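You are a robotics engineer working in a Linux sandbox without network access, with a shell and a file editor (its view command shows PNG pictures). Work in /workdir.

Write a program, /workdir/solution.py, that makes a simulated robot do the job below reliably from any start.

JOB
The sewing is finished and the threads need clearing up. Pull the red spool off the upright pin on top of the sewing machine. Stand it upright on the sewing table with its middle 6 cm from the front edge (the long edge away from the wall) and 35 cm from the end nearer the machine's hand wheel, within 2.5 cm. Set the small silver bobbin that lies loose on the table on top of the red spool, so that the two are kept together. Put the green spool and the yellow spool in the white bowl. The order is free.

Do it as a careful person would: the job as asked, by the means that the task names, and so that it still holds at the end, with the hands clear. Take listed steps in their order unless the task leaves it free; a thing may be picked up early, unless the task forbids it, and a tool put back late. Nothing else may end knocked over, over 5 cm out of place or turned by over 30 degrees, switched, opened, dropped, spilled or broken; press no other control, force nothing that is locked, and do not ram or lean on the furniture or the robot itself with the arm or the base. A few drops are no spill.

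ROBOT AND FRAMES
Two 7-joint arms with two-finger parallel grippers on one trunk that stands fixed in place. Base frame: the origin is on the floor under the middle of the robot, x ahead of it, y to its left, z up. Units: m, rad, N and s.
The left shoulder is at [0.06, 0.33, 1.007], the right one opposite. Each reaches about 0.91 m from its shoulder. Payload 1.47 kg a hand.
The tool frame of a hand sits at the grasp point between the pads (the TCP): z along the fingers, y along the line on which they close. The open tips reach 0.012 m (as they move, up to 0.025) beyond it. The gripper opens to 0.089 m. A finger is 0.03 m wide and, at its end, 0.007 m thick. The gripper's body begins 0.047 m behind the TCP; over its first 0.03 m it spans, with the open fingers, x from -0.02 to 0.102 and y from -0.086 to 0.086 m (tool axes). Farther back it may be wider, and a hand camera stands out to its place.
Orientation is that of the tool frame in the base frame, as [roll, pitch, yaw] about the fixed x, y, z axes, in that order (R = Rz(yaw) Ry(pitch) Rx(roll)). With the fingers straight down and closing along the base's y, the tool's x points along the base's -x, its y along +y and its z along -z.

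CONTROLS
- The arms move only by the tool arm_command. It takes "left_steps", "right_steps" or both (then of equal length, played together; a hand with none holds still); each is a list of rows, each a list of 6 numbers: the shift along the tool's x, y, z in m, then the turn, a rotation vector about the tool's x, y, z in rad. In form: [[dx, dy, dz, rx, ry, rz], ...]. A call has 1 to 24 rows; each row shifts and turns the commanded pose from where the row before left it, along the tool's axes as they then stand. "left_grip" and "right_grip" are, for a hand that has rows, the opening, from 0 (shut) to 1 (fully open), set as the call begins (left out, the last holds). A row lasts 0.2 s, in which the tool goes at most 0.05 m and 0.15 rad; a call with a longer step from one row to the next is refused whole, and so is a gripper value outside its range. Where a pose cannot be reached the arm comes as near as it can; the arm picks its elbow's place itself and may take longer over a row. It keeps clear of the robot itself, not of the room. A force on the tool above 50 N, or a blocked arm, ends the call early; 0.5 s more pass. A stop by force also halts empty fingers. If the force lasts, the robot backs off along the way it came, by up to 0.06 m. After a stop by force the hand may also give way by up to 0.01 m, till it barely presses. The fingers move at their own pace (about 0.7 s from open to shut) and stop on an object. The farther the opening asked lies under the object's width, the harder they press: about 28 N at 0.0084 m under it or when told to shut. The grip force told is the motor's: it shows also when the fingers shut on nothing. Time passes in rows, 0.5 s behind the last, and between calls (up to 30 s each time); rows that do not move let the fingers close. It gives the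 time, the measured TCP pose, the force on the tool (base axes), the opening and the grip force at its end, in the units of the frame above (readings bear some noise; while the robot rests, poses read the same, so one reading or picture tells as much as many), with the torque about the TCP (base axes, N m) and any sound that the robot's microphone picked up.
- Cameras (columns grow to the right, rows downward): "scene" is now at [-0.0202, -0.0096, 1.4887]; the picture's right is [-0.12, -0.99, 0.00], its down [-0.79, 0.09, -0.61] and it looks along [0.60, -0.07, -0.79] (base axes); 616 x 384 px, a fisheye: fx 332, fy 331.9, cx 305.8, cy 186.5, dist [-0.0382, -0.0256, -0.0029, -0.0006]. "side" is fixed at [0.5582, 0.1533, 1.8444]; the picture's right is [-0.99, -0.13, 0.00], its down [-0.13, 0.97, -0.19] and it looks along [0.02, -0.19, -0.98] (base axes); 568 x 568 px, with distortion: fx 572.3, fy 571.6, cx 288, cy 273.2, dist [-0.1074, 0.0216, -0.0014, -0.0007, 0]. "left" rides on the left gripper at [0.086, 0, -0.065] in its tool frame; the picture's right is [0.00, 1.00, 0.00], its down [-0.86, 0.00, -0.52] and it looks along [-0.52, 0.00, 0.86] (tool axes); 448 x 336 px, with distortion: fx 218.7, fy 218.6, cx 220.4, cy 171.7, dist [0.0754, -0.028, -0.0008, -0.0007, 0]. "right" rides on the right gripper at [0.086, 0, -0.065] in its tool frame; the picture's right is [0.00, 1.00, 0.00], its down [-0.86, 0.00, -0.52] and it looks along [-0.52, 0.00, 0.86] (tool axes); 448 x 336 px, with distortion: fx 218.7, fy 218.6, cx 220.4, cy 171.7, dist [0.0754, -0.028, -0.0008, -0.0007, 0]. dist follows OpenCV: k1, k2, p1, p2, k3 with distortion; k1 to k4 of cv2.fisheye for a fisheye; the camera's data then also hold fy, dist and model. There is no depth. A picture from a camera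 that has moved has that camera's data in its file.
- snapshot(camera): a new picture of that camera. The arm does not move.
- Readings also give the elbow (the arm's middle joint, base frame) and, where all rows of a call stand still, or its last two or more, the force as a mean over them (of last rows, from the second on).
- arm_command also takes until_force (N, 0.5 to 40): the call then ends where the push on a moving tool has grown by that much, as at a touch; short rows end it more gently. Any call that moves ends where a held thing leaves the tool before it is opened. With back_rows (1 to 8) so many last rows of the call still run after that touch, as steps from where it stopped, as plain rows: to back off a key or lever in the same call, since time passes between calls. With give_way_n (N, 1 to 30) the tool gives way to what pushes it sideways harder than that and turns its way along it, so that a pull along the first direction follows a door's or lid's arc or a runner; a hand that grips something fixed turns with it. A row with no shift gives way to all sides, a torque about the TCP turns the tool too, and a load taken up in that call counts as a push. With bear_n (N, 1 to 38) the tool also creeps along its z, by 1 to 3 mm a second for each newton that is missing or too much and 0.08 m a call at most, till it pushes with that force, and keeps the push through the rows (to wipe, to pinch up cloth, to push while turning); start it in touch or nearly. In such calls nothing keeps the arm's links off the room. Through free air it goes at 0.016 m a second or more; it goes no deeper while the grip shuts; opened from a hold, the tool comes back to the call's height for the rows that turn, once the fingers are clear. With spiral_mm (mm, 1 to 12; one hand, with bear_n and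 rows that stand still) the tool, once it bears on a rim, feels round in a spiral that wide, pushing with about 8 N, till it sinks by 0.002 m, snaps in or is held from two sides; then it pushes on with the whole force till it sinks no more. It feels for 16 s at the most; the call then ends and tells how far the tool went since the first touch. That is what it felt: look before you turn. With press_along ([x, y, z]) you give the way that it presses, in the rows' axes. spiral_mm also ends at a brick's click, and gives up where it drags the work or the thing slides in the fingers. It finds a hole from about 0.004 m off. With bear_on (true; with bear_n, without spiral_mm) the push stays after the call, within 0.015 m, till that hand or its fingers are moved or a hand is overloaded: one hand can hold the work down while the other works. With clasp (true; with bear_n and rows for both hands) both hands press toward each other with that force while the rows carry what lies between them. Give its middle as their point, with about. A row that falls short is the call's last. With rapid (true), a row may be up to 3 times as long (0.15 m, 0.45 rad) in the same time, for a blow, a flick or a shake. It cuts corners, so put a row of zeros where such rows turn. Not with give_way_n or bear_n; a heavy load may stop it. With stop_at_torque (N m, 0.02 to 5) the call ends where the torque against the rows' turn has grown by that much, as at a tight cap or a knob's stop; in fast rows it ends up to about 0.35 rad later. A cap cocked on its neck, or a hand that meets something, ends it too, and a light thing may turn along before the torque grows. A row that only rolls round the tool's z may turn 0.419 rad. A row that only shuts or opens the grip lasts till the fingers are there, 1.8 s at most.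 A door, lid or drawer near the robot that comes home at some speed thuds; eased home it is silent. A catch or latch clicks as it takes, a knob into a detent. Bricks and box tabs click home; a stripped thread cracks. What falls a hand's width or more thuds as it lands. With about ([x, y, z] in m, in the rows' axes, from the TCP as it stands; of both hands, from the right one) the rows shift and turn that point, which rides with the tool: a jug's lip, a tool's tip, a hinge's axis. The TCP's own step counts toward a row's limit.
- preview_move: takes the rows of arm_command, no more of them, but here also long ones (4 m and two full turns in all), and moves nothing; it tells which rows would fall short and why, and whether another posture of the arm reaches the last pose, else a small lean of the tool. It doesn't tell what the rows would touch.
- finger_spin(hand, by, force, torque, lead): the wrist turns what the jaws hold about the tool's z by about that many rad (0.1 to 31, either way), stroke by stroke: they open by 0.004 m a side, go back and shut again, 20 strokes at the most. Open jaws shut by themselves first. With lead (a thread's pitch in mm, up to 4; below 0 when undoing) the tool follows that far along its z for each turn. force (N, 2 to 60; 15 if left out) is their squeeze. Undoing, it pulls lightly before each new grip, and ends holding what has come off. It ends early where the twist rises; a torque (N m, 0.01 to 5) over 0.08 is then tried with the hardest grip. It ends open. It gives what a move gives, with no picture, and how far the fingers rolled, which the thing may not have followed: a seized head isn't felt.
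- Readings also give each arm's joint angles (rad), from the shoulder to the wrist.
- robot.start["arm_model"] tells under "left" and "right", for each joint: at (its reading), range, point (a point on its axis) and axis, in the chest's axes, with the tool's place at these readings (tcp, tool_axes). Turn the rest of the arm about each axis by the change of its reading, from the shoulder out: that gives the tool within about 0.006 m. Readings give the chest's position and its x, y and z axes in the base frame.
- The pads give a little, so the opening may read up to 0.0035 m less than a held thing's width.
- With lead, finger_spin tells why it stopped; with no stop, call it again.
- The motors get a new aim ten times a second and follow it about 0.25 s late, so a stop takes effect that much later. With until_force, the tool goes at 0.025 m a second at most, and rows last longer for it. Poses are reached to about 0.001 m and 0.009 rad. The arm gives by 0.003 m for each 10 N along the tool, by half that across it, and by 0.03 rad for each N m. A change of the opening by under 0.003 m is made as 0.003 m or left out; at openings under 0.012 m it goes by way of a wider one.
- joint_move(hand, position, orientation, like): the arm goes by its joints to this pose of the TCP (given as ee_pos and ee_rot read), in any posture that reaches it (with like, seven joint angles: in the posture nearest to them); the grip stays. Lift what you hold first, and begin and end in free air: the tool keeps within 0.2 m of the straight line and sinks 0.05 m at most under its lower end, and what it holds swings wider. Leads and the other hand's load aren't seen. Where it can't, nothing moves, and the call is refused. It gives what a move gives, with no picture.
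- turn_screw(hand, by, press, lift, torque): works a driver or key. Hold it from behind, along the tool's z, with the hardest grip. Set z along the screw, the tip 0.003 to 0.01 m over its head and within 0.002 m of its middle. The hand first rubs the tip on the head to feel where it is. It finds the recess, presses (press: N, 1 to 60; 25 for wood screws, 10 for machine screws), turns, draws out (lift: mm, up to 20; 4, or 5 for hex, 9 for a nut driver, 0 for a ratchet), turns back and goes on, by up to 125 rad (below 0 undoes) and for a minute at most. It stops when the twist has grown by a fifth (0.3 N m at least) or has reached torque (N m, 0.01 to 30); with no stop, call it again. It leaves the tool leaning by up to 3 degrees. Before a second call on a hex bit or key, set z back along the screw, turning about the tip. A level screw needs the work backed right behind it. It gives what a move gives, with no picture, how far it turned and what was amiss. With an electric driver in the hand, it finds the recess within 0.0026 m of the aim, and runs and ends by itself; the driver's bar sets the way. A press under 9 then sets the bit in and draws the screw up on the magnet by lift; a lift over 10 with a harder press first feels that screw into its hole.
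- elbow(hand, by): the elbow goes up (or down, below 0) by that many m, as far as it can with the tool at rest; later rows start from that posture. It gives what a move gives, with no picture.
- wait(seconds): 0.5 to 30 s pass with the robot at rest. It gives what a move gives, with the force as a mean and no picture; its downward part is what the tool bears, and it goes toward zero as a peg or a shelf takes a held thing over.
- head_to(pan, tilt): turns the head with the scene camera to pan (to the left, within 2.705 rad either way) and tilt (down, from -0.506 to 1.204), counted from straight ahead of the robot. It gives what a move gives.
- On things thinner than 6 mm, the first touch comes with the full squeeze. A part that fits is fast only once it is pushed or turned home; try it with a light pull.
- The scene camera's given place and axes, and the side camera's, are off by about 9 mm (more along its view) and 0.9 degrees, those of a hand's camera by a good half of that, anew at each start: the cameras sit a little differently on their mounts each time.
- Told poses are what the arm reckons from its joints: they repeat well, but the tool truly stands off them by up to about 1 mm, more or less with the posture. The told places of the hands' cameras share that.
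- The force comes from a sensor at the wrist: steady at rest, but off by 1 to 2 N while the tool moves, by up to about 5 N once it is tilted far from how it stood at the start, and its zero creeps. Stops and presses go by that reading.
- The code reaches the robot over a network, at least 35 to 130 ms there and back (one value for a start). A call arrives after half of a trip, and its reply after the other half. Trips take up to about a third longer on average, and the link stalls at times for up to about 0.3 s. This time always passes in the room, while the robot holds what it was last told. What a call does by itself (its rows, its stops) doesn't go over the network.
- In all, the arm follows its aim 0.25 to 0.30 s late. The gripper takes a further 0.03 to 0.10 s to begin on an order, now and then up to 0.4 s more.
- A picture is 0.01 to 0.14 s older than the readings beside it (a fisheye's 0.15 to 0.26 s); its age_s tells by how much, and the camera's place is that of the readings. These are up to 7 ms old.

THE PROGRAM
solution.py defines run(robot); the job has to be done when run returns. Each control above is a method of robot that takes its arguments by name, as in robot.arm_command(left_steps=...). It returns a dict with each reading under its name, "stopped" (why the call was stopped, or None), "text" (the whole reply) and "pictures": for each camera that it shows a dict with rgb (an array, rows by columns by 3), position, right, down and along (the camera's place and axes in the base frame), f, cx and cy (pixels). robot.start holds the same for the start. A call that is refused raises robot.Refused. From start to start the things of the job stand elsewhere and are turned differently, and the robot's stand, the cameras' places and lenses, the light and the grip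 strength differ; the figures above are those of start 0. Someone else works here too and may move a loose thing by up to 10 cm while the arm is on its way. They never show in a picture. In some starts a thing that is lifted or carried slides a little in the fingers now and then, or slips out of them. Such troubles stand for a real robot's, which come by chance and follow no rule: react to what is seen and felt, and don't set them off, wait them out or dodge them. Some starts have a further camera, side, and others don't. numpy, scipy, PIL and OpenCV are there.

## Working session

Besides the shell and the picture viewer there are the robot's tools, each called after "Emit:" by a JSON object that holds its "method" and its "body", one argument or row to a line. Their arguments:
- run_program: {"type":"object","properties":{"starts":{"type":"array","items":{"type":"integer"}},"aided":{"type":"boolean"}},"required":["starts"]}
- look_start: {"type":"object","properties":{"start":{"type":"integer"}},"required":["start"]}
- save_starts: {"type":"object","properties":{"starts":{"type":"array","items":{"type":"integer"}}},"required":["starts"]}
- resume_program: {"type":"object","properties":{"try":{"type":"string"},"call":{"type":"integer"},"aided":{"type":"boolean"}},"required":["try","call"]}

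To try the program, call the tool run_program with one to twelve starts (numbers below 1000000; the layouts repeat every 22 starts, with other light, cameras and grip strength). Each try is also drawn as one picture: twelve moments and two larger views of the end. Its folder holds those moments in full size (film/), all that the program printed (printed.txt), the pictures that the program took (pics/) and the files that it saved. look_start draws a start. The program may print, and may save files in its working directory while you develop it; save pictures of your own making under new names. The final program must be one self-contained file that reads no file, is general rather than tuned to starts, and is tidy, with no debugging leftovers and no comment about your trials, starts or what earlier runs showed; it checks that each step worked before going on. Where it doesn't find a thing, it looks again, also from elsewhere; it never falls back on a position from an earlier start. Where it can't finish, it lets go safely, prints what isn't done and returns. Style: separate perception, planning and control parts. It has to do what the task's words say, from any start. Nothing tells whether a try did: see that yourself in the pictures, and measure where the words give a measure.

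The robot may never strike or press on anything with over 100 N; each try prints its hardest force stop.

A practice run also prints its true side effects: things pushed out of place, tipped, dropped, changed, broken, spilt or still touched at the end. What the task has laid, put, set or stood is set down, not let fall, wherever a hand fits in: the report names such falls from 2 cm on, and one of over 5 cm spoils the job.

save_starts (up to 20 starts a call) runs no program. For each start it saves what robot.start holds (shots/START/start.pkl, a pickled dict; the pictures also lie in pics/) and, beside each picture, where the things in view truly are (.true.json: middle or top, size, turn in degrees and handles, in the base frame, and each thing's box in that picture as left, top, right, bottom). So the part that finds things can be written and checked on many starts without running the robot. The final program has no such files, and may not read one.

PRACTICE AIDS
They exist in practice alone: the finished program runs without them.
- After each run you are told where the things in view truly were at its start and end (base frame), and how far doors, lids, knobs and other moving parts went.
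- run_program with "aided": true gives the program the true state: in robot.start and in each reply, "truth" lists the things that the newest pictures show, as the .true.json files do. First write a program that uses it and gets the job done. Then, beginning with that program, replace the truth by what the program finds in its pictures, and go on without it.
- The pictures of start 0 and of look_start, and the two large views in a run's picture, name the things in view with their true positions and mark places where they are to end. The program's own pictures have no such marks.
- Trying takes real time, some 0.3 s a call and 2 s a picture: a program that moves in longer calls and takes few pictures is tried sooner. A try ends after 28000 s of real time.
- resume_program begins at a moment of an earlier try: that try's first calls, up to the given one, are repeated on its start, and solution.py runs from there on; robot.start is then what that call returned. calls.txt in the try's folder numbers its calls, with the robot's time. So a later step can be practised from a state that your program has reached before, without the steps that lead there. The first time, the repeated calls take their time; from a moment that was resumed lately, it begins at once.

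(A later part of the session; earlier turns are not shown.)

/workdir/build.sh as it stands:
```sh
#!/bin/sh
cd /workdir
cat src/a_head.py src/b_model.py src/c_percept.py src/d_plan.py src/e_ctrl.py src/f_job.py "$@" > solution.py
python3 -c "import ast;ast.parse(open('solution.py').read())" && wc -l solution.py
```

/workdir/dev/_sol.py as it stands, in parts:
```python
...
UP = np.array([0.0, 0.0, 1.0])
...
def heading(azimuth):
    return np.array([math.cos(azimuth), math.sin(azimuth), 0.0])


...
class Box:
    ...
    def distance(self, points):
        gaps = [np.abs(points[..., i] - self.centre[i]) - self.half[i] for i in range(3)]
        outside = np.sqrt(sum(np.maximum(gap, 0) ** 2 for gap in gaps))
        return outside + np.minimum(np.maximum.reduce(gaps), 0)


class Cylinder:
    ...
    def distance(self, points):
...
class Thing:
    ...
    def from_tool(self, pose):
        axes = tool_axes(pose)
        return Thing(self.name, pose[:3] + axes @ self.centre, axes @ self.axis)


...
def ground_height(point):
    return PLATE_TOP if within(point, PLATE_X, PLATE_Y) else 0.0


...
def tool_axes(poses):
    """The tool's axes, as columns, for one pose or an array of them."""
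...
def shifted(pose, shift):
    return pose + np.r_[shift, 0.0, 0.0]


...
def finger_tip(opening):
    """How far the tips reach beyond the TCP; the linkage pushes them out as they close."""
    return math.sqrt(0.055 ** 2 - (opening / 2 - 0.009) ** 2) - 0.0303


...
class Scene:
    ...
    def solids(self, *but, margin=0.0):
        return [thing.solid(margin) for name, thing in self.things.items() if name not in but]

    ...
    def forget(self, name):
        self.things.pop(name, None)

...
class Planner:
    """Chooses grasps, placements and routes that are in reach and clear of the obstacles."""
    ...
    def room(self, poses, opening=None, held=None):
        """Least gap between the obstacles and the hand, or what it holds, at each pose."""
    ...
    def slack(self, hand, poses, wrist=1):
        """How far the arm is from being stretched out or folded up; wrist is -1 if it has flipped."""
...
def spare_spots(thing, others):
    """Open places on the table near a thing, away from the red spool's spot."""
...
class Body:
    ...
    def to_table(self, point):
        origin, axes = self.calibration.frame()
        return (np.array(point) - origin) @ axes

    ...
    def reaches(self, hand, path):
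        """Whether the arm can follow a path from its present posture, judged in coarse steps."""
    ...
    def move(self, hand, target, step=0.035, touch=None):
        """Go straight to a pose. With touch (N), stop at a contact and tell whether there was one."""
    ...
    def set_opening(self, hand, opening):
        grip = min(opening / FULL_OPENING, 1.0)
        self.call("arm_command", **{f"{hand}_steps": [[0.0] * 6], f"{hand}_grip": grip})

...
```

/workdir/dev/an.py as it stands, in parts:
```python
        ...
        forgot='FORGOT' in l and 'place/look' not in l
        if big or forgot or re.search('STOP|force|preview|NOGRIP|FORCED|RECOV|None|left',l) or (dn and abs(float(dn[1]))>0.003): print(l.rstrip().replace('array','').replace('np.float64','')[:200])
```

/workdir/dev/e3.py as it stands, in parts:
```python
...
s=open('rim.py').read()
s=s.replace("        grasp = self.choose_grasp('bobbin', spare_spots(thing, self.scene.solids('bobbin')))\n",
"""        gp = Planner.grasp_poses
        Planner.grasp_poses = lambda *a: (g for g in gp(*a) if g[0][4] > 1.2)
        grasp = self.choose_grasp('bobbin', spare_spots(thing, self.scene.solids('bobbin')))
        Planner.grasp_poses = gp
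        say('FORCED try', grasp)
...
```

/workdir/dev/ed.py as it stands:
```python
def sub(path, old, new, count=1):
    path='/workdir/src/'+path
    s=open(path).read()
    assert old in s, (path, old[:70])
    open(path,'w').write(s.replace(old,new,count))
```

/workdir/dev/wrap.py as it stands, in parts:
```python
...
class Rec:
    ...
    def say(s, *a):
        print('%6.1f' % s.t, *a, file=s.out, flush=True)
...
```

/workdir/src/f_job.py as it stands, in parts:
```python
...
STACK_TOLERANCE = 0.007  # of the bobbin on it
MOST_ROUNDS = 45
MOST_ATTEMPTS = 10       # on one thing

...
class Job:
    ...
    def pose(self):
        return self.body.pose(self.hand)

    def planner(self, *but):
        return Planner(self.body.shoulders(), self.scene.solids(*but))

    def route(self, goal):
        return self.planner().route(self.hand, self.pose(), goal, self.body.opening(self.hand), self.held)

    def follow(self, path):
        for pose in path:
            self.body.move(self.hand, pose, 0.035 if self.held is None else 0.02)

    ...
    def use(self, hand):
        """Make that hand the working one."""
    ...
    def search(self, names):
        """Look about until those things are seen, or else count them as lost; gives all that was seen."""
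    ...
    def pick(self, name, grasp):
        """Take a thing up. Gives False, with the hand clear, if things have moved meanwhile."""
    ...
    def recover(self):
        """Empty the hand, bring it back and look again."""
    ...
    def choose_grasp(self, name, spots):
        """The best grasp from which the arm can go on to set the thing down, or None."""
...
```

Emit:
{"method": "run_program", "body": {
  "starts": [1122,1123,1125,1126,1134],
  "aided": true
}}

```text
start 1122: the program ran to its end; ended at 44 s after 34 calls; force stops 0; side effects: none; picture: runs/029_start1122/film.png
truly, at the start (base frame, m): thread spool middle [0.765, 0.06, 0.991], turned 0.0 degrees; sewing table middle [0.765, 0.17, 0.378], turned -90.0 degrees; bobbin middle [0.7, -0.093, 0.766], turned -95.0 degrees; thread spool middle [0.611, -0.269, 0.783], turned -127.0 degrees; batter bowl middle [0.582, 0.222, 0.794], turned -10.0 degrees; thread spool middle [0.54, -0.154, 0.783], turned -163.0 degrees
truly, at the end (base frame, m): thread spool middle [0.765, 0.06, 0.991], turned 0.0 degrees; sewing table middle [0.765, 0.17, 0.378], turned -90.0 degrees; bobbin middle [0.7, -0.093, 0.766], turned -95.0 degrees; thread spool middle [0.611, -0.269, 0.783], turned -127.0 degrees; batter bowl middle [0.582, 0.222, 0.794], turned -10.0 degrees; thread spool middle [0.54, -0.154, 0.783], turned -163.0 degrees; cloth patch middle [0.668, 0.528, 0.761], its own corners [[0.587, 0.609, 0.761], [0.588, 0.451, 0.761], [0.745, 0.449, 0.763], [0.744, 0.607, 0.761]], 100% lying open; top do key middle [0.684, 0.715, 0.915], slid to -0.0 (shut 0.0, open 0.007)
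truly, parts that move: top do key slides from 0 (shut) to 7 (open) mm: -0 at the start, -0 to -0 on the way, -0 at the end; sewing machine wheel turns from 0 (shut) to 360 (open) degrees: 0 at the start, 0 to 0 on the way, 0 at the end; upper right sewing drawer slides from 0 (shut) to 281 (open) mm: 0 at the start, 0 to 0 on the way, 0 at the end; bottom right notions cabinet drawer slides from 0 (shut) to 125 (open) mm: 0 at the start, 0 to 0 on the way, 0 at the end; third right notions cabinet drawer slides from 0 (shut) to 125 (open) mm: 0 at the start, 0 to 0 on the way, 0 at the end; bottom third notions cabinet drawer slides from 0 (shut) to 125 (open) mm: 0 at the start, 0 to 0 on the way, 0 at the end; lower right sewing drawer slides from 0 (shut) to 281 (open) mm: 0 at the start, 0 to 0 on the way, 0 at the end; presser foot lever slides from 0 (shut) to 20 (open) mm: 0 at the start, 0 to 0 on the way, 0 at the end
Not done: the green spool in the bowl; the yellow spool in the bowl; the red spool upright on its spot; the bobbin on the red spool.

start 1123: the program ran to its end; ended at 56 s after 48 calls; force stops 0; side effects: none; picture: runs/029_start1123/film.png
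truly, at the start (base frame, m): thread spool middle [0.765, 0.01, 0.991], turned 0.0 degrees; sewing table middle [0.765, 0.12, 0.378], turned -90.0 degrees; bobbin middle [0.576, -0.149, 0.766], turned -169.0 degrees; thread spool middle [0.646, -0.176, 0.783], turned -118.0 degrees; batter bowl middle [0.584, 0.24, 0.794], turned 96.0 degrees; thread spool middle [0.769, -0.303, 0.783], turned -22.0 degrees
truly, at the end (base frame, m): thread spool middle [0.765, 0.01, 0.991], turned 0.0 degrees; sewing table middle [0.765, 0.12, 0.378], turned -90.0 degrees; bobbin middle [0.622, -0.115, 0.766], turned -164.0 degrees; thread spool middle [0.646, -0.176, 0.783], turned -118.0 degrees; batter bowl middle [0.584, 0.24, 0.794], turned 96.0 degrees; thread spool middle [0.769, -0.303, 0.783], turned -22.0 degrees; top do key middle [0.684, 0.665, 0.915], slid to -0.0 (shut 0.0, open 0.007); high si key middle [0.684, 0.69, 0.915], slid to -0.0 (shut 0.0, open 0.007); cloth patch middle [0.668, 0.478, 0.761], its own corners [[0.587, 0.559, 0.761], [0.588, 0.401, 0.761], [0.745, 0.399, 0.763], [0.744, 0.557, 0.761]], 100% lying open; high la key middle [0.684, 0.715, 0.915], slid to -0.0 (shut 0.0, open 0.007); high sol key middle [0.684, 0.74, 0.915], slid to -0.0 (shut 0.0, open 0.007)
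truly, parts that move: top do key slides from 0 (shut) to 7 (open) mm: -0 at the start, -0 to -0 on the way, -0 at the end; high si key slides from 0 (shut) to 7 (open) mm: -0 at the start, -0 to -0 on the way, -0 at the end; high la key slides from 0 (shut) to 7 (open) mm: -0 at the start, -0 to -0 on the way, -0 at the end; high sol key slides from 0 (shut) to 7 (open) mm: -0 at the start, -0 to -0 on the way, -0 at the end; sewing machine wheel turns from 0 (shut) to 360 (open) degrees: 0 at the start, 0 to 0 on the way, 0 at the end; upper right sewing drawer slides from 0 (shut) to 281 (open) mm: 0 at the start, 0 to 0 on the way, 0 at the end; bottom right notions cabinet drawer slides from 0 (shut) to 125 (open) mm: 0 at the start, 0 to 0 on the way, 0 at the end; third right notions cabinet drawer slides from 0 (shut) to 125 (open) mm: 0 at the start, 0 to 0 on the way, 0 at the end
Not done: the green spool in the bowl; the yellow spool in the bowl; the red spool upright on its spot; the bobbin on the red spool.

start 1125: the program ran to its end; ended at 41 s after 34 calls; force stops 0; side effects: none; picture: runs/029_start1125/film.png
truly, at the start (base frame, m): thread spool middle [0.765, 0.06, 0.991], turned 0.0 degrees; sewing table middle [0.765, 0.17, 0.378], turned -90.0 degrees; bobbin middle [0.662, 0.062, 0.766], turned 78.0 degrees; thread spool middle [0.706, -0.221, 0.783], turned 37.0 degrees; batter bowl middle [0.607, 0.248, 0.794], turned 88.0 degrees; thread spool middle [0.692, -0.127, 0.783], turned -23.0 degrees
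truly, at the end (base frame, m): thread spool middle [0.765, 0.06, 0.991], turned 0.0 degrees; sewing table middle [0.765, 0.17, 0.378], turned -90.0 degrees; bobbin middle [0.662, 0.062, 0.766], turned 78.0 degrees; thread spool middle [0.706, -0.221, 0.783], turned 37.0 degrees; batter bowl middle [0.607, 0.248, 0.794], turned 88.0 degrees; thread spool middle [0.692, -0.127, 0.783], turned -23.0 degrees; cloth patch middle [0.668, 0.528, 0.761], its own corners [[0.587, 0.609, 0.761], [0.588, 0.451, 0.761], [0.745, 0.449, 0.763], [0.744, 0.607, 0.761]], 100% lying open; top do key middle [0.684, 0.715, 0.915], slid to -0.0 (shut 0.0, open 0.007)
truly, parts that move: top do key slides from 0 (shut) to 7 (open) mm: -0 at the start, -0 to -0 on the way, -0 at the end; high si key slides from 0 (shut) to 7 (open) mm: -0 at the start, -0 to -0 on the way, -0 at the end; sewing machine wheel turns from 0 (shut) to 360 (open) degrees: 0 at the start, 0 to 0 on the way, 0 at the end; upper right sewing drawer slides from 0 (shut) to 281 (open) mm: 0 at the start, 0 to 0 on the way, 0 at the end; bottom right notions cabinet drawer slides from 0 (shut) to 125 (open) mm: 0 at the start, 0 to 0 on the way, 0 at the end; third right notions cabinet drawer slides from 0 (shut) to 125 (open) mm: 0 at the start, 0 to 0 on the way, 0 at the end; bottom third notions cabinet drawer slides from 0 (shut) to 125 (open) mm: 0 at the start, 0 to 0 on the way, 0 at the end; lower right sewing drawer slides from 0 (shut) to 281 (open) mm: 0 at the start, 0 to 0 on the way, 0 at the end
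Not done: the green spool in the bowl; the yellow spool in the bowl; the red spool upright on its spot; the bobbin on the red spool.

start 1126: the program ran to its end; ended at 44 s after 35 calls; force stops 0; side effects: none; picture: runs/029_start1126/film.png
truly, at the start (base frame, m): thread spool middle [0.765, 0.06, 0.991], turned 0.0 degrees; sewing table middle [0.765, 0.17, 0.378], turned -90.0 degrees; bobbin middle [0.645, -0.168, 0.766], turned -167.0 degrees; thread spool middle [0.583, -0.219, 0.783], turned -166.0 degrees; batter bowl middle [0.612, 0.233, 0.794], turned -178.0 degrees; thread spool middle [0.672, -0.108, 0.783], turned 130.0 degrees
truly, at the end (base frame, m): thread spool middle [0.765, 0.06, 0.991], turned 0.0 degrees; sewing table middle [0.765, 0.17, 0.378], turned -90.0 degrees; bobbin middle [0.645, -0.168, 0.766], turned -167.0 degrees; thread spool middle [0.583, -0.219, 0.783], turned -166.0 degrees; batter bowl middle [0.612, 0.233, 0.794], turned -178.0 degrees; thread spool middle [0.672, -0.108, 0.783], turned 130.0 degrees; cloth patch middle [0.668, 0.528, 0.761], its own corners [[0.587, 0.609, 0.761], [0.588, 0.451, 0.761], [0.745, 0.449, 0.763], [0.744, 0.607, 0.761]], 100% lying open; top do key middle [0.684, 0.715, 0.915], slid to -0.0 (shut 0.0, open 0.007); high si key middle [0.684, 0.74, 0.915], slid to -0.0 (shut 0.0, open 0.007)
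truly, parts that move: top do key slides from 0 (shut) to 7 (open) mm: -0 at the start, -0 to -0 on the way, -0 at the end; high si key slides from 0 (shut) to 7 (open) mm: -0 at the start, -0 to -0 on the way, -0 at the end; sewing machine wheel turns from 0 (shut) to 360 (open) degrees: 0 at the start, 0 to 0 on the way, 0 at the end; upper right sewing drawer slides from 0 (shut) to 281 (open) mm: 0 at the start, 0 to 0 on the way, 0 at the end; bottom right notions cabinet drawer slides from 0 (shut) to 125 (open) mm: 0 at the start, 0 to 0 on the way, 0 at the end; third right notions cabinet drawer slides from 0 (shut) to 125 (open) mm: 0 at the start, 0 to 0 on the way, 0 at the end; bottom third notions cabinet drawer slides from 0 (shut) to 125 (open) mm: 0 at the start, 0 to 0 on the way, 0 at the end; second right notions cabinet drawer slides from 0 (shut) to 125 (open) mm: 0 at the start, 0 to 0 on the way, 0 at the end
Not done: the green spool in the bowl; the yellow spool in the bowl; the red spool upright on its spot; the bobbin on the red spool.

start 1134: the program ran to its end; ended at 238 s after 219 calls; force stops 0; side effects: none; picture: runs/029_start1134/film.png
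truly, at the start (base frame, m): thread spool middle [0.815, 0.01, 0.991], turned 0.0 degrees; sewing table middle [0.815, 0.12, 0.378], turned -90.0 degrees; bobbin middle [0.591, -0.171, 0.766], turned -97.0 degrees; thread spool middle [0.651, -0.164, 0.783], turned 124.0 degrees; batter bowl middle [0.637, 0.154, 0.794], turned -6.0 degrees; thread spool middle [0.648, -0.225, 0.783], turned -45.0 degrees
truly, at the end (base frame, m): thread spool middle [0.636, -0.009, 0.783], turned 4.0 degrees; sewing table middle [0.815, 0.12, 0.378], turned -90.0 degrees; bobbin middle [0.637, -0.011, 0.813], turned 13.0 degrees; thread spool middle [0.625, 0.142, 0.802], turned 148.0 degrees; batter bowl middle [0.637, 0.154, 0.794], turned -6.0 degrees; thread spool middle [0.651, 0.163, 0.802], turned -67.0 degrees; top do key middle [0.734, 0.665, 0.915], slid to -0.0 (shut 0.0, open 0.007); cloth patch middle [0.718, 0.478, 0.761], its own corners [[0.637, 0.559, 0.761], [0.638, 0.401, 0.761], [0.795, 0.399, 0.763], [0.794, 0.557, 0.761]], 100% lying open; high si key middle [0.734, 0.69, 0.915], slid to -0.0 (shut 0.0, open 0.007)
truly, parts that move: top do key slides from 0 (shut) to 7 (open) mm: -0 at the start, -0 to -0 on the way, -0 at the end; high si key slides from 0 (shut) to 7 (open) mm: -0 at the start, -0 to -0 on the way, -0 at the end; sewing machine wheel turns from 0 (shut) to 360 (open) degrees: 0 at the start, 0 to 0 on the way, 0 at the end; upper right sewing drawer slides from 0 (shut) to 281 (open) mm: 0 at the start, 0 to 0 on the way, 0 at the end; bottom right notions cabinet drawer slides from 0 (shut) to 125 (open) mm: 0 at the start, 0 to 0 on the way, 0 at the end; third right notions cabinet drawer slides from 0 (shut) to 125 (open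) mm: 0 at the start, 0 to 0 on the way, 0 at the end; bottom third notions cabinet drawer slides from 0 (shut) to 125 (open) mm: 0 at the start, 0 to 0 on the way, 0 at the end; lower right sewing drawer slides from 0 (shut) to 281 (open) mm: 0 at the start, 0 to 0 on the way, 0 at the end
Done.
```

```bash
cd /workdir && cp dev/final_a.py solution.py; for d in runs/029*; do echo == $d; sed -n '/FORCED [Rnp]/,$p' $d/trace.txt | sed 's/array//g; s/np.float64//g; s/_rim_first\///' | grep -E "FORCED|GRASP bob|bob\[|bobbin:FORGOT|STOP|NOGRIP|force|search" | cut -c1-150; done
```

```text
== runs/029_start1122
== runs/029_start1123
== runs/029_start1125
== runs/029_start1126
== runs/029_start1134
  57.7 FORCED RIM [-0.163 -0.326  0.   ] 0.1279391638255869
  67.6 scene recover/overview bow(-2,2) gre(-3,1) yel(-3,2) red(-5,1) bobbin:FORGOT cpu 0.1
  70.6 right search/look yel(-1,1) bob[-0.146 -0.32   0.006](-1,1) cpu 0.2
 186.7 GRASP bobbin ('right', ([-0.151, -0.32 ,  0.031]), ([ 2., 40.]), (0.48)) cpu 0.4
 202.8 right place/look gre(-1,1) yel(-2,1) red(-2,2) bobbin:FORGOT cpu 0.2
 211.0 right place/release/check_on/look bow(-3,0) gre(-1,2) yel(-2,1) bob[-0.178 -0.022  0.053](-2,1) cpu 0.3
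 219.1 right inspect/search/look bow(-3,0) gre(-1,2) red(1,2) bob(1,2) cpu 0.3
 230.7 right inspect/search/look bow(-3,0) gre(-1,1) yel(-2,1) cpu 0.3
```

```bash
cd /workdir && cat > dev/rim.py <<'EOF'

_work = Job.work
def _rim_first(self):
    rec = self.body.robot; say = rec.say
    rng = np.random.default_rng(int(np.asarray(rec.start['pictures']['scene']['rgb']).sum()))
    for attempt in range(7):
        try:
            self.use('right')
            if 'bobbin' not in self.scene.things: self.search({'bobbin'})
            thing = self.scene.things['bobbin']
            gp = Planner.grasp_poses
            Planner.grasp_poses = lambda p, hand, t: ((a, b, c - 3 * a[4]) for a, b, c in gp(p, hand, t) if hand == 'right')
            grasp = self.choose_grasp('bobbin', spare_spots(thing, self.scene.solids('bobbin')))
            Planner.grasp_poses = gp
            if grasp is None or not self.pick('bobbin', grasp): continue
            pl = self.planner()
            for n in range(2500):
                lean = np.radians(rng.uniform(78, 92) - n / 120)
                tilt = grasp.pose[4] - lean
                h = self.held.from_tool(np.array([0, 0, 0, 0, tilt]))
                foot = np.array([rng.uniform(-0.19, -0.08), rng.uniform(-0.31, -0.09), 0]); az = rng.uniform(-1.6, 1.6)
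                low = min(h.bottom, (tool_axes(np.array([0, 0, 0, 0, tilt])) @ (0.015, 0, finger_tip(0.02)))[2] - 0.0015)
                end = np.array([*(foot - h.centre[0] * heading(az) - low * UP), az, tilt]); up = shifted(end, 0.025 * UP)
                if ground_height(foot) or pl.slack('right', up) < 0.025 or min(s.distance(foot + .02 * UP) for s in pl.solids) < 0.04 or pl.room(end, 0.045) < 0.008: continue
                path = self.route(up)
                if path is None or not self.body.reaches('right', path + [end]): continue
                self.follow(path); self.body.move('right', end, 0.003, touch=3)
                self.body.set_opening('right', 0.045); self.held = None
                self.body.move('right', shifted(self.pose(), 0.05 * UP), 0.01); self.scene.forget('bobbin')
                say('dropped', np.degrees(lean).round(), 'gap', round(h.bottom - low, 4)); break
            self.recover()
        except Trouble as t:
            say('prelude trouble', t); self.recover()
        T = [t for t in rec.truth if t['name'] == 'bobbin']
        if T and 30 < T[0].get('tilt', 0) < 150:
            say('FORCED RIM', self.body.to_table(T[0]['centre'])); self.attempts['bobbin'].clear(); self.scene.forget('bobbin'); self.lost.clear()
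            return _work(self)
    say('FORCED nothing')
Job.work = _rim_first
EOF
./build.sh dev/wrap.py dev/rim.py
```

```text
1980 solution.py
```

Emit:
{"method": "run_program", "body": {
  "starts": [1156,1158,1150,1153],
  "aided": true
}}

```text
start 1156: the program ran to its end; ended at 313 s after 299 calls; force stops 0; side effects: none; picture: runs/030_start1156/film.png
truly, at the start (base frame, m): thread spool middle [0.815, 0.01, 0.991], turned 0.0 degrees; sewing table middle [0.815, 0.12, 0.378], turned -90.0 degrees; bobbin middle [0.591, -0.171, 0.766], turned -97.0 degrees; thread spool middle [0.651, -0.164, 0.783], turned 124.0 degrees; batter bowl middle [0.637, 0.154, 0.794], turned -6.0 degrees; thread spool middle [0.648, -0.225, 0.783], turned -45.0 degrees
truly, at the end (base frame, m): thread spool middle [0.635, -0.009, 0.783], turned -10.0 degrees; sewing table middle [0.815, 0.12, 0.378], turned -90.0 degrees; bobbin middle [0.634, -0.008, 0.813], turned -103.0 degrees; thread spool middle [0.626, 0.144, 0.802], turned 148.0 degrees; batter bowl middle [0.638, 0.155, 0.794], turned -6.0 degrees; thread spool middle [0.65, 0.165, 0.804], turned -63.0 degrees; top do key middle [0.734, 0.665, 0.915], slid to -0.0 (shut 0.0, open 0.007); cloth patch middle [0.718, 0.478, 0.761], its own corners [[0.637, 0.559, 0.761], [0.638, 0.401, 0.761], [0.795, 0.399, 0.763], [0.794, 0.557, 0.761]], 100% lying open; high si key middle [0.734, 0.69, 0.915], slid to -0.0 (shut 0.0, open 0.007)
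truly, parts that move: top do key slides from 0 (shut) to 7 (open) mm: -0 at the start, -0 to -0 on the way, -0 at the end; high si key slides from 0 (shut) to 7 (open) mm: -0 at the start, -0 to -0 on the way, -0 at the end; sewing machine wheel turns from 0 (shut) to 360 (open) degrees: 0 at the start, 0 to 0 on the way, 0 at the end; upper right sewing drawer slides from 0 (shut) to 281 (open) mm: 0 at the start, 0 to 0 on the way, 0 at the end; bottom right notions cabinet drawer slides from 0 (shut) to 125 (open) mm: 0 at the start, 0 to 0 on the way, 0 at the end; third right notions cabinet drawer slides from 0 (shut) to 125 (open) mm: 0 at the start, 0 to 0 on the way, 0 at the end; bottom third notions cabinet drawer slides from 0 (shut) to 125 (open) mm: 0 at the start, 0 to 0 on the way, 0 at the end; lower right sewing drawer slides from 0 (shut) to 281 (open) mm: 0 at the start, 0 to 0 on the way, 0 at the end
Done.

start 1158: the program ran to its end; ended at 386 s after 347 calls; force stops 0; side effects: none; picture: runs/030_start1158/film.png
truly, at the start (base frame, m): thread spool middle [0.815, 0.06, 0.991], turned 0.0 degrees; sewing table middle [0.815, 0.17, 0.378], turned -90.0 degrees; bobbin middle [0.772, -0.286, 0.766], turned -47.0 degrees; thread spool middle [0.617, -0.082, 0.783], turned -23.0 degrees; batter bowl middle [0.672, 0.143, 0.794], turned 83.0 degrees; thread spool middle [0.7, -0.233, 0.783], turned 73.0 degrees
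truly, at the end (base frame, m): thread spool middle [0.636, 0.041, 0.783], turned 20.0 degrees; sewing table middle [0.815, 0.17, 0.378], turned -90.0 degrees; bobbin middle [0.636, 0.04, 0.813], turned 150.0 degrees; thread spool middle [0.684, 0.153, 0.802], turned -8.0 degrees; batter bowl middle [0.672, 0.143, 0.794], turned 83.0 degrees; thread spool middle [0.657, 0.132, 0.802], turned 101.0 degrees
truly, parts that move: sewing machine wheel turns from 0 (shut) to 360 (open) degrees: 0 at the start, 0 to 0 on the way, 0 at the end; upper right sewing drawer slides from 0 (shut) to 281 (open) mm: 0 at the start, 0 to 0 on the way, 0 at the end; bottom right notions cabinet drawer slides from 0 (shut) to 125 (open) mm: 0 at the start, 0 to 0 on the way, 0 at the end; third right notions cabinet drawer slides from 0 (shut) to 125 (open) mm: 0 at the start, 0 to 0 on the way, 0 at the end; bottom third notions cabinet drawer slides from 0 (shut) to 125 (open) mm: 0 at the start, 0 to 0 on the way, 0 at the end; lower right sewing drawer slides from 0 (shut) to 281 (open) mm: 0 at the start, 0 to 0 on the way, 0 at the end; presser foot lever slides from 0 (shut) to 20 (open) mm: 0 at the start, 0 to 0 on the way, 0 at the end; needle bar slides from 0 (shut) to 21 (open) mm: 0 at the start, 0 to 0 on the way, 0 at the end
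Starting over: there is no clear place in reach for the green spool.
Done.

start 1150: the program ran to its end; ended at 305 s after 293 calls; force stops 0; side effects: none; picture: runs/030_start1150/film.png
truly, at the start (base frame, m): thread spool middle [0.815, 0.01, 0.991], turned 0.0 degrees; sewing table middle [0.815, 0.12, 0.378], turned -90.0 degrees; bobbin middle [0.749, -0.338, 0.766], turned -133.0 degrees; thread spool middle [0.667, -0.098, 0.783], turned -141.0 degrees; batter bowl middle [0.65, 0.156, 0.794], turned -123.0 degrees; thread spool middle [0.783, -0.203, 0.783], turned 77.0 degrees
truly, at the end (base frame, m): thread spool middle [0.636, -0.01, 0.783], turned 4.0 degrees; sewing table middle [0.815, 0.12, 0.378], turned -90.0 degrees; bobbin middle [0.638, -0.012, 0.813], turned -147.0 degrees; thread spool middle [0.663, 0.166, 0.803], turned -122.0 degrees; batter bowl middle [0.65, 0.156, 0.794], turned -123.0 degrees; thread spool middle [0.637, 0.145, 0.802], turned 116.0 degrees; top do key middle [0.734, 0.665, 0.915], slid to -0.0 (shut 0.0, open 0.007); cloth patch middle [0.718, 0.478, 0.761], its own corners [[0.637, 0.559, 0.761], [0.638, 0.401, 0.761], [0.795, 0.399, 0.763], [0.794, 0.557, 0.761]], 100% lying open; high si key middle [0.734, 0.69, 0.915], slid to -0.0 (shut 0.0, open 0.007)
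truly, parts that move: top do key slides from 0 (shut) to 7 (open) mm: -0 at the start, -0 to -0 on the way, -0 at the end; high si key slides from 0 (shut) to 7 (open) mm: -0 at the start, -0 to -0 on the way, -0 at the end; sewing machine wheel turns from 0 (shut) to 360 (open) degrees: 0 at the start, 0 to 0 on the way, 0 at the end; upper right sewing drawer slides from 0 (shut) to 281 (open) mm: 0 at the start, 0 to 0 on the way, 0 at the end; bottom right notions cabinet drawer slides from 0 (shut) to 125 (open) mm: 0 at the start, 0 to 0 on the way, 0 at the end; third right notions cabinet drawer slides from 0 (shut) to 125 (open) mm: 0 at the start, 0 to 0 on the way, 0 at the end; bottom third notions cabinet drawer slides from 0 (shut) to 125 (open) mm: 0 at the start, 0 to 0 on the way, 0 at the end; lower right sewing drawer slides from 0 (shut) to 281 (open) mm: 0 at the start, 0 to 0 on the way, 0 at the end
Done.

start 1153: the program ran to its end; ended at 326 s after 284 calls; force stops 0; side effects: none; picture: runs/030_start1153/film.png
truly, at the start (base frame, m): thread spool middle [0.765, 0.11, 0.991], turned 0.0 degrees; sewing table middle [0.765, 0.22, 0.378], turned -90.0 degrees; bobbin middle [0.626, -0.069, 0.766], turned 60.0 degrees; thread spool middle [0.555, -0.201, 0.783], turned -95.0 degrees; batter bowl middle [0.615, 0.239, 0.794], turned 78.0 degrees; thread spool middle [0.716, -0.124, 0.783], turned 28.0 degrees
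truly, at the end (base frame, m): thread spool middle [0.586, 0.088, 0.783], turned 7.0 degrees; sewing table middle [0.765, 0.22, 0.378], turned -90.0 degrees; bobbin middle [0.586, 0.09, 0.813], turned 35.0 degrees; thread spool middle [0.632, 0.235, 0.802], turned -68.0 degrees; batter bowl middle [0.615, 0.239, 0.794], turned 78.0 degrees; thread spool middle [0.596, 0.241, 0.805], turned 43.0 degrees; needle bar middle [0.765, 0.32, 0.826], slid to 0.0 (shut 0.0, open 0.021); cloth patch middle [0.668, 0.578, 0.761], its own corners [[0.587, 0.659, 0.761], [0.588, 0.501, 0.761], [0.745, 0.499, 0.763], [0.744, 0.657, 0.761]], 100% lying open; presser foot lever middle [0.782, 0.328, 0.822], slid to 0.0 (shut 0.0, open 0.02)
truly, parts that move: presser foot lever slides from 0 (shut) to 20 (open) mm: 0 at the start, 0 to 0 on the way, 0 at the end; sewing machine wheel turns from 0 (shut) to 360 (open) degrees: 0 at the start, 0 to 0 on the way, 0 at the end; upper right sewing drawer slides from 0 (shut) to 281 (open) mm: 0 at the start, 0 to 0 on the way, 0 at the end; bottom right notions cabinet drawer slides from 0 (shut) to 125 (open) mm: 0 at the start, 0 to 0 on the way, 0 at the end; third right notions cabinet drawer slides from 0 (shut) to 125 (open) mm: 0 at the start, 0 to 0 on the way, 0 at the end; bottom third notions cabinet drawer slides from 0 (shut) to 125 (open) mm: 0 at the start, 0 to 0 on the way, 0 at the end; lower right sewing drawer slides from 0 (shut) to 281 (open) mm: 0 at the start, 0 to 0 on the way, 0 at the end; needle bar slides from 0 (shut) to 21 (open) mm: 0 at the start, 0 to 0 on the way, 0 at the end
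Done.
```

```bash
cd /workdir && cp dev/final_a.py solution.py; for d in runs/030*; do echo == $d; grep -E "dropped|prelude" $d/trace.txt | tr '\n' ';'; echo; sed -n '/FORCED [Rnp]/,$p' $d/trace.txt | sed 's/array//g; s/np.float64//g; s/_rim_first\///' | grep -E "FORCED|GRASP bob|bob\[|bobbin:FORGOT|STOP|NOGRIP|force|search" | cut -c1-150; done
```

```text
== runs/030_start1150
  58.9 dropped 84.0 gap 0.005;  86.5 dropped 82.0 gap 0.0047; 112.3 dropped 79.0 gap 0.0029;
 115.9 FORCED RIM [-0.168 -0.229  0.01 ]
 118.8 right search/look gre(-1,0) yel(-2,0) bob[-0.167 -0.225  0.011][0.975 0.223 0.   ](-1,-4) cpu 0.4
 230.4 GRASP bobbin ('right', ([-0.164, -0.225,  0.028]), ([13.,  0.]), (2.04)) cpu 0.5
 235.2 right pick/close_in/check_on/look bob[-0.162 -0.226  0.011][-0.707  0.707  0.   ](-6,-4) cpu 0.2
 235.2 GRASP bobbin ('right', ([-0.16 , -0.228,  0.028]), ([-45.,   0.]), (2.98)) cpu 0.8
 239.8 right pick/close_in/check_on/look bob[-0.166 -0.231  0.011][-0.468  0.884  0.   ](-2,2) cpu 0.2
 239.8 GRASP bobbin ('right', ([-0.165, -0.234,  0.028]), ([-62.,   0.]), (3.63)) cpu 0.8
 248.1 right pick/check_on/look bob[-0.175 -0.221  0.011][0.848 0.53  0.   ](6,-8) cpu 0.2
 250.4 right pick/close_in/check_on/look bob[-0.167 -0.231  0.011][-0.468  0.884  0.   ](-1,2) cpu 0.1
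 261.8 right place/look bow(-3,0) bobbin:FORGOT cpu 0.3
 270.9 right place/release/check_on/look yel(-3,1) bob[-0.179 -0.024  0.053](0,2) cpu 0.4
 287.5 right inspect/search/look bow(-3,0) yel(-3,1) red(-1,0) bob(1,2) cpu 0.3
 298.5 right inspect/search/look bow(-1,0) gre(-1,2) yel(-1,0) cpu 0.2
== runs/030_start1153
  55.5 dropped 79.0 gap 0.0042;
  61.6 FORCED RIM [-0.144 -0.213  0.01 ]
  64.3 right search/look yel(0,-1) bob[-0.146 -0.21   0.011][-0.329  0.944  0.   ](2,-3) cpu 0.4
  89.3 left choose_grasp/use/survey bow bobbin:FORGOT cpu 1.2
 106.0 left pick/close_in/check_on/look gre(0,1) yel(0,0) bob[-0.151 -0.212  0.011][-0.184  0.983  0.   ](6,0) cpu 0.6
 229.9 GRASP bobbin ('right', ([-0.151, -0.212,  0.028]), ([105.,   0.]), (4.13)) cpu 1.2
 236.7 right pick/close_in/check_on/look bobbin:FORGOT cpu 1.0
 242.1 right search/look red(0,-1) bob[-0.146 -0.21   0.011][-0.223  0.975  0.   ](1,-2) cpu 0.5
 242.1 GRASP bobbin ('right', ([-0.146, -0.207,  0.028]), ([103.,   0.]), (4.13)) cpu 1.1
 248.8 right pick/close_in/check_on/look bobbin:FORGOT cpu 0.8
 254.1 right search/look red(0,-1) bob[-0.146 -0.209  0.011][-0.533  0.846  0.   ](1,-3) cpu 0.7
 262.3 GRASP bobbin ('left', ([-0.151, -0.201,  0.029]), ([-58.,  56.]), (1.21)) cpu 1.2
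 266.8 left pick/close_in/check_on/look bob[-0.146 -0.213  0.011][-0.401  0.916  0.   ](1,0) cpu 0.2
 271.1 left pick/check_on/look bobbin:FORGOT cpu 0.8
 274.0 left pick/close_in/check_on/look bob[-0.145 -0.212  0.011][-0.433  0.901  0.   ](1,0) cpu 0.1
 285.5 left place/look red(0,-1) bobbin:FORGOT cpu 0.2
 293.9 left place/release/check_on/look red(0,-1) bob[-0.18  -0.022  0.059] cpu 0.2
 298.7 scene overview bow(-2,2) yel(-4,2) red(0,-1) bobbin:FORGOT cpu 0.2
 306.8 right search/look red(0,-1) cpu 0.6
 309.4 right search/look bow(-2,2) gre(0,-1) yel[-0.173  0.129  0.033][0.383 0.924 0.   ](4,1) bob[-0.18  -0.021  0.053](0,0) cpu 0.3
 311.4 right inspect/search/look bow(-2,2) gre(0,-1) yel(4,1) red(0,1) bob(2,3) cpu 0.3
== runs/030_start1156
  47.7 prelude trouble the right arm cannot reach that far;  93.9 dropped 79.0 gap 0.0047;
  96.3 FORCED RIM [-0.126 -0.289  0.013]
  98.6 right search/look yel(0,-1) bob[-0.127 -0.285  0.011][0.593 0.805 0.   ](1,-4) cpu 0.5
 149.0 right pick/close_in/check_on/look gre(-1,0) bobbin:FORGOT cpu 0.7
 184.6 right search/look bob[-0.127 -0.285  0.011][0.593 0.805 0.   ](1,-4) cpu 0.5
 227.2 GRASP bobbin ('right', ([-0.125, -0.283,  0.028]), ([54.,  0.]), (2.74)) cpu 0.4
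 233.0 right pick/close_in/check_on/look bob[-0.124 -0.284  0.011][0.11  0.994 0.   ](-2,-6) cpu 0.2
 233.0 GRASP bobbin ('right', ([-0.124, -0.281,  0.028]), ([84.,  0.]), (3.88)) cpu 0.4
 237.2 right pick/close_in/check_on/look bobbin:FORGOT cpu 0.8
 241.8 right search/look red(-1,0) bob[-0.127 -0.285  0.011][0.593 0.805 0.   ](1,-4) cpu 0.7
 241.8 GRASP bobbin ('right', ([-0.128, -0.286,  0.03 ]), ([36., -8.]), (3.58)) cpu 0.4
 246.8 right pick/close_in/check_on/look bob[-0.124 -0.285  0.011][-0.847  0.532  0.   ](-2,-4) cpu 0.2
 246.8 GRASP bobbin ('right', ([-0.121, -0.287,  0.028]), ([-32.,   0.]), (2.47)) cpu 0.5
 251.6 right pick/close_in/check_on/look bob[-0.127 -0.289  0.011][-0.758  0.652  0.   ](1,-1) cpu 0.2
 256.7 right pick/check_on/look bobbin:FORGOT cpu 0.9
 259.6 right pick/close_in/check_on/look bob[-0.128 -0.289  0.011][-0.758  0.652  0.   ](1,-1) cpu 0.1
 263.4    STOP pick/close_in stopped in row 13 (right hand): the force on the tool changed by as much as was asked; the commanded pose now lies on th
 273.3 right place/look bobbin:FORGOT cpu 0.3
 282.5 right place/release/check_on/look gre(0,0) yel(1,1) bob[-0.182 -0.019  0.053](-1,0) cpu 0.4
 292.8 right inspect/search/look bow(-1,0) gre(0,0) red(2,2) bob(0,2) cpu 0.3
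 304.4 right inspect/search/look bow(0,0) gre(-1,0) cpu 0.3
 307.1 right inspect/search/look bow(-1,0) gre(0,1) yel(1,2) cpu 0.3
== runs/030_start1158
  62.3 dropped 73.0 gap 0.0065;  93.2 dropped 68.0 gap 0.0035;
  96.8 FORCED RIM [-0.125 -0.124  0.01 ]
 100.5 right search/look yel(0,0) bob[-0.126 -0.123  0.011][-0.147  0.989  0.   ](1,-1) cpu 0.5
 111.7 right pick/close_in/check_on/look gre(-1,-1) yel(0,0) bob[-0.129 -0.122  0.011][0.257 0.966 0.   ](5,-3) cpu 0.2
 115.3 right pick/check_on/look gre(0,0) bob[-0.13  -0.121  0.011][0.975 0.221 0.   ](6,-3) cpu 0.2
 134.7 right recover/set_aside/place/look yel(-1,0) bob[-0.13  -0.123  0.011][0.037 0.999 0.   ](5,-1) cpu 0.2
 144.8 right recover/set_aside/place/release/check_on/look gre[-0.175 -0.17   0.024](0,0) yel(0,0) bob[-0.128 -0.121  0.011][0.931 0.366 0.   ](4,-3) 
 166.5 right pick/close_in/check_on/look gre(0,0) yel(-1,0) bob[-0.129 -0.122  0.011][-0.  1.  0.](5,-2) cpu 0.2
 221.3 right place/look bow(0,-1) gre(-1,0) yellow:FORGOT bobbin:FORGOT cpu 0.7
 246.3 right search/look bob[-0.126 -0.123  0.011][-0.149  0.989  0.   ](1,-1) cpu 0.5
 287.0 GRASP bobbin ('right', ([-0.125, -0.128,  0.032]), ([-77., -32.]), (8.18)) cpu 0.8
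 297.8 right search/look red(0,-1) bob(1,-1) cpu 0.4
 297.8 GRASP bobbin ('right', ([-0.126, -0.127,  0.032]), ([-83., -32.]), (7.98)) cpu 0.7
 305.6 right pick/close_in/check_on/look bobbin:FORGOT cpu 1.5
 312.9 right search/look red(0,-1) bob[-0.126 -0.123  0.011][-0.11   0.994  0.   ](1,-1) cpu 0.4
 312.9 GRASP bobbin ('right', ([-0.126, -0.127,  0.032]), ([-84., -32.]), (9.91)) cpu 0.8
 326.7 right search/look red(0,-1) bob(1,-1) cpu 0.4
 326.7 GRASP bobbin ('right', ([-0.126, -0.125,  0.038]), ([-99., -24.]), (9.93)) cpu 0.8
 357.5 right place/look bow(1,0) yel(-1,-1) bobbin:FORGOT cpu 0.3
 367.2 right place/release/check_on/look bow(1,0) yel(-1,-2) bob[-0.181 -0.021  0.053](1,0) cpu 0.4
 380.0 right inspect/search/look bow(1,0) yel(-1,-2) red[-0.183 -0.021  0.024](3,1) bob(2,0) cpu 0.3
```

```bash
cd /workdir/dev && python3 - <<'EOF'
from ed import sub
sub('f_job.py','MOST_ROUNDS = 45\nMOST_ATTEMPTS = 10       # on one thing','MOST_ROUNDS = 60\nMOST_ATTEMPTS = 15       # on one thing')
EOF
cd .. && ./build.sh && cp solution.py dev/final_b.py && md5sum solution.py && diff dev/final_a.py solution.py; awk 'length>120' solution.py | wc -l; grep -n -E "open\(|pickle|truth|import os|\.json" solution.py; python3 -m pyflakes solution.py 2>&1 | head
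```

```text
1866 solution.py
a8940e01342586b3ec30b894cdbab84a  solution.py
736c736,737
<     Lying flat, it shows a grey face. On its rim only the core is grey, and the faces are dark.
---
>     Lying flat, it shows a grey face. On its rim only the core is grey and the faces are dark,
>     and it is its fine detail that tells it from a shadow.
754a756,757
>         light = np.log(patch.colour.mean(-1) + 8)
>         self.detail = np.abs(cv2.GaussianBlur(light, (0, 0), 1.5) - cv2.GaussianBlur(light, (0, 0), 6))
779c782,783
<         return match * ramp(grey_core, 0.1, 0.35) * ramp(visible, 0.7, 0.95), visible
---
>         detail = self.detail[inside].mean()
>         return match * ramp(grey_core, 0.1, 0.35) * ramp(detail, 0.03, 0.065) * ramp(visible, 0.7, 0.95), visible
914,917c918
<         stacked = None
<         top_in_view = (stands_on_table(red) and view.slant(red.centre) < 0.65
<                        and view.sees(red.solid(), hiding + self.solids("red", "bobbin")) > 0.9)
<         hiding = hiding + self.solids("bobbin", margin=0.002)
---
>         covering = hiding + self.solids("bobbin", margin=0.002)
921c922
<             bobbin, match, visible = fit_bobbin(view, known.centre, hiding)
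---
>             bobbin, match, visible = fit_bobbin(view, known.centre, covering)
924c925
<             if view.sees(known.solid(), hiding) < 0.9:
---
>             if view.sees(known.solid(), covering) < 0.9:
926,931c927,932
<         elif known is not None and stands_on_table(red) and not top_in_view:
<             return None, 0.0
<         elif top_in_view:
<             stacked = bobbin_on_spool(view, red)
<         if stacked is not None:
<             return stacked, 1.0
---
>         elif stands_on_table(red):
>             top = Thing("bobbin", red.at(SPOOL.half + BOBBIN.half)).solid()
>             visible = view.sees(top, hiding + self.solids("red", "bobbin")) if view.slant(red.centre) < 0.7 else 0.0
>             stacked = bobbin_on_spool(view, red) if visible > 0.6 else None
>             if stacked is not None or (known is not None and visible < 0.9):
>                 return stacked, visible
933c934
<         return find_bobbin(view, hiding)
---
>         return find_bobbin(view, covering)
1452,1453c1453,1454
< MOST_ROUNDS = 45
< MOST_ATTEMPTS = 10       # on one thing
---
> MOST_ROUNDS = 60
> MOST_ATTEMPTS = 15       # on one thing
1625,1626c1626,1627
<     def pick(self, name, grasp):
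<         """Take a thing up. Gives False, with the hand clear, if things have moved meanwhile."""
---
>     def close_in(self, name, grasp):
>         """From the hover pose, put the jaws around a thing; gives the grasp as made, or None if things have moved."""
1628,1629d1628
<         body.set_opening(hand, grasp.opening)
<         self.go(grasp.hover)
1632c1631
<             return False
---
>             return None
1635c1634
<             return False
---
>             return None
1640a1640,1650
>         return grasp
> 
>     def pick(self, name, grasp):
>         """Take a thing up. Gives False, with the hand clear, if things have moved meanwhile."""
>         hand, body = self.hand, self.body
>         body.set_opening(hand, grasp.opening)
>         self.go(grasp.hover)
>         grasp = self.close_in(name, grasp)
>         if grasp is None:
>             return False
>         thing = self.scene.things[name]
1642a1653
>             # The hand's shadow can hide a thing, so a look from farther off decides whether it has moved.
1644,1645c1655,1659
<             return False
<         if np.linalg.norm(shift) > 0.0025:
---
>             self.scene.expect(thing)
>             grasp = self.close_in(name, grasp)
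>             if grasp is None:
>                 return False
>         elif np.linalg.norm(shift) > 0.0025:
1718,1725c1732,1742
<         try:
<             self.place(lambda: spare_spots(thing, self.scene.solids()))
<         except Trouble:
<             if self.held is None or not self.body.has_load(self.hand):
<                 raise
<             pose = self.pose()
<             self.body.feel_down(self.hand, shifted(pose, -self.held.from_tool(pose).bottom * UP), 0.01)
<             self.release()
---
>         for _ in range(3):
>             try:
>                 self.place(lambda: spare_spots(thing, self.scene.solids()))
>                 return
>             except Trouble:
>                 if self.held is None or not self.body.has_load(self.hand):
>                     raise
>                 self.body.call("wait", seconds=1.0)  # the arm comes to rest
>         pose = self.pose()
>         self.body.feel_down(self.hand, shifted(pose, -self.held.from_tool(pose).bottom * UP), 0.01)
>         self.release()
0
python3.13: No module named pyflakes
```

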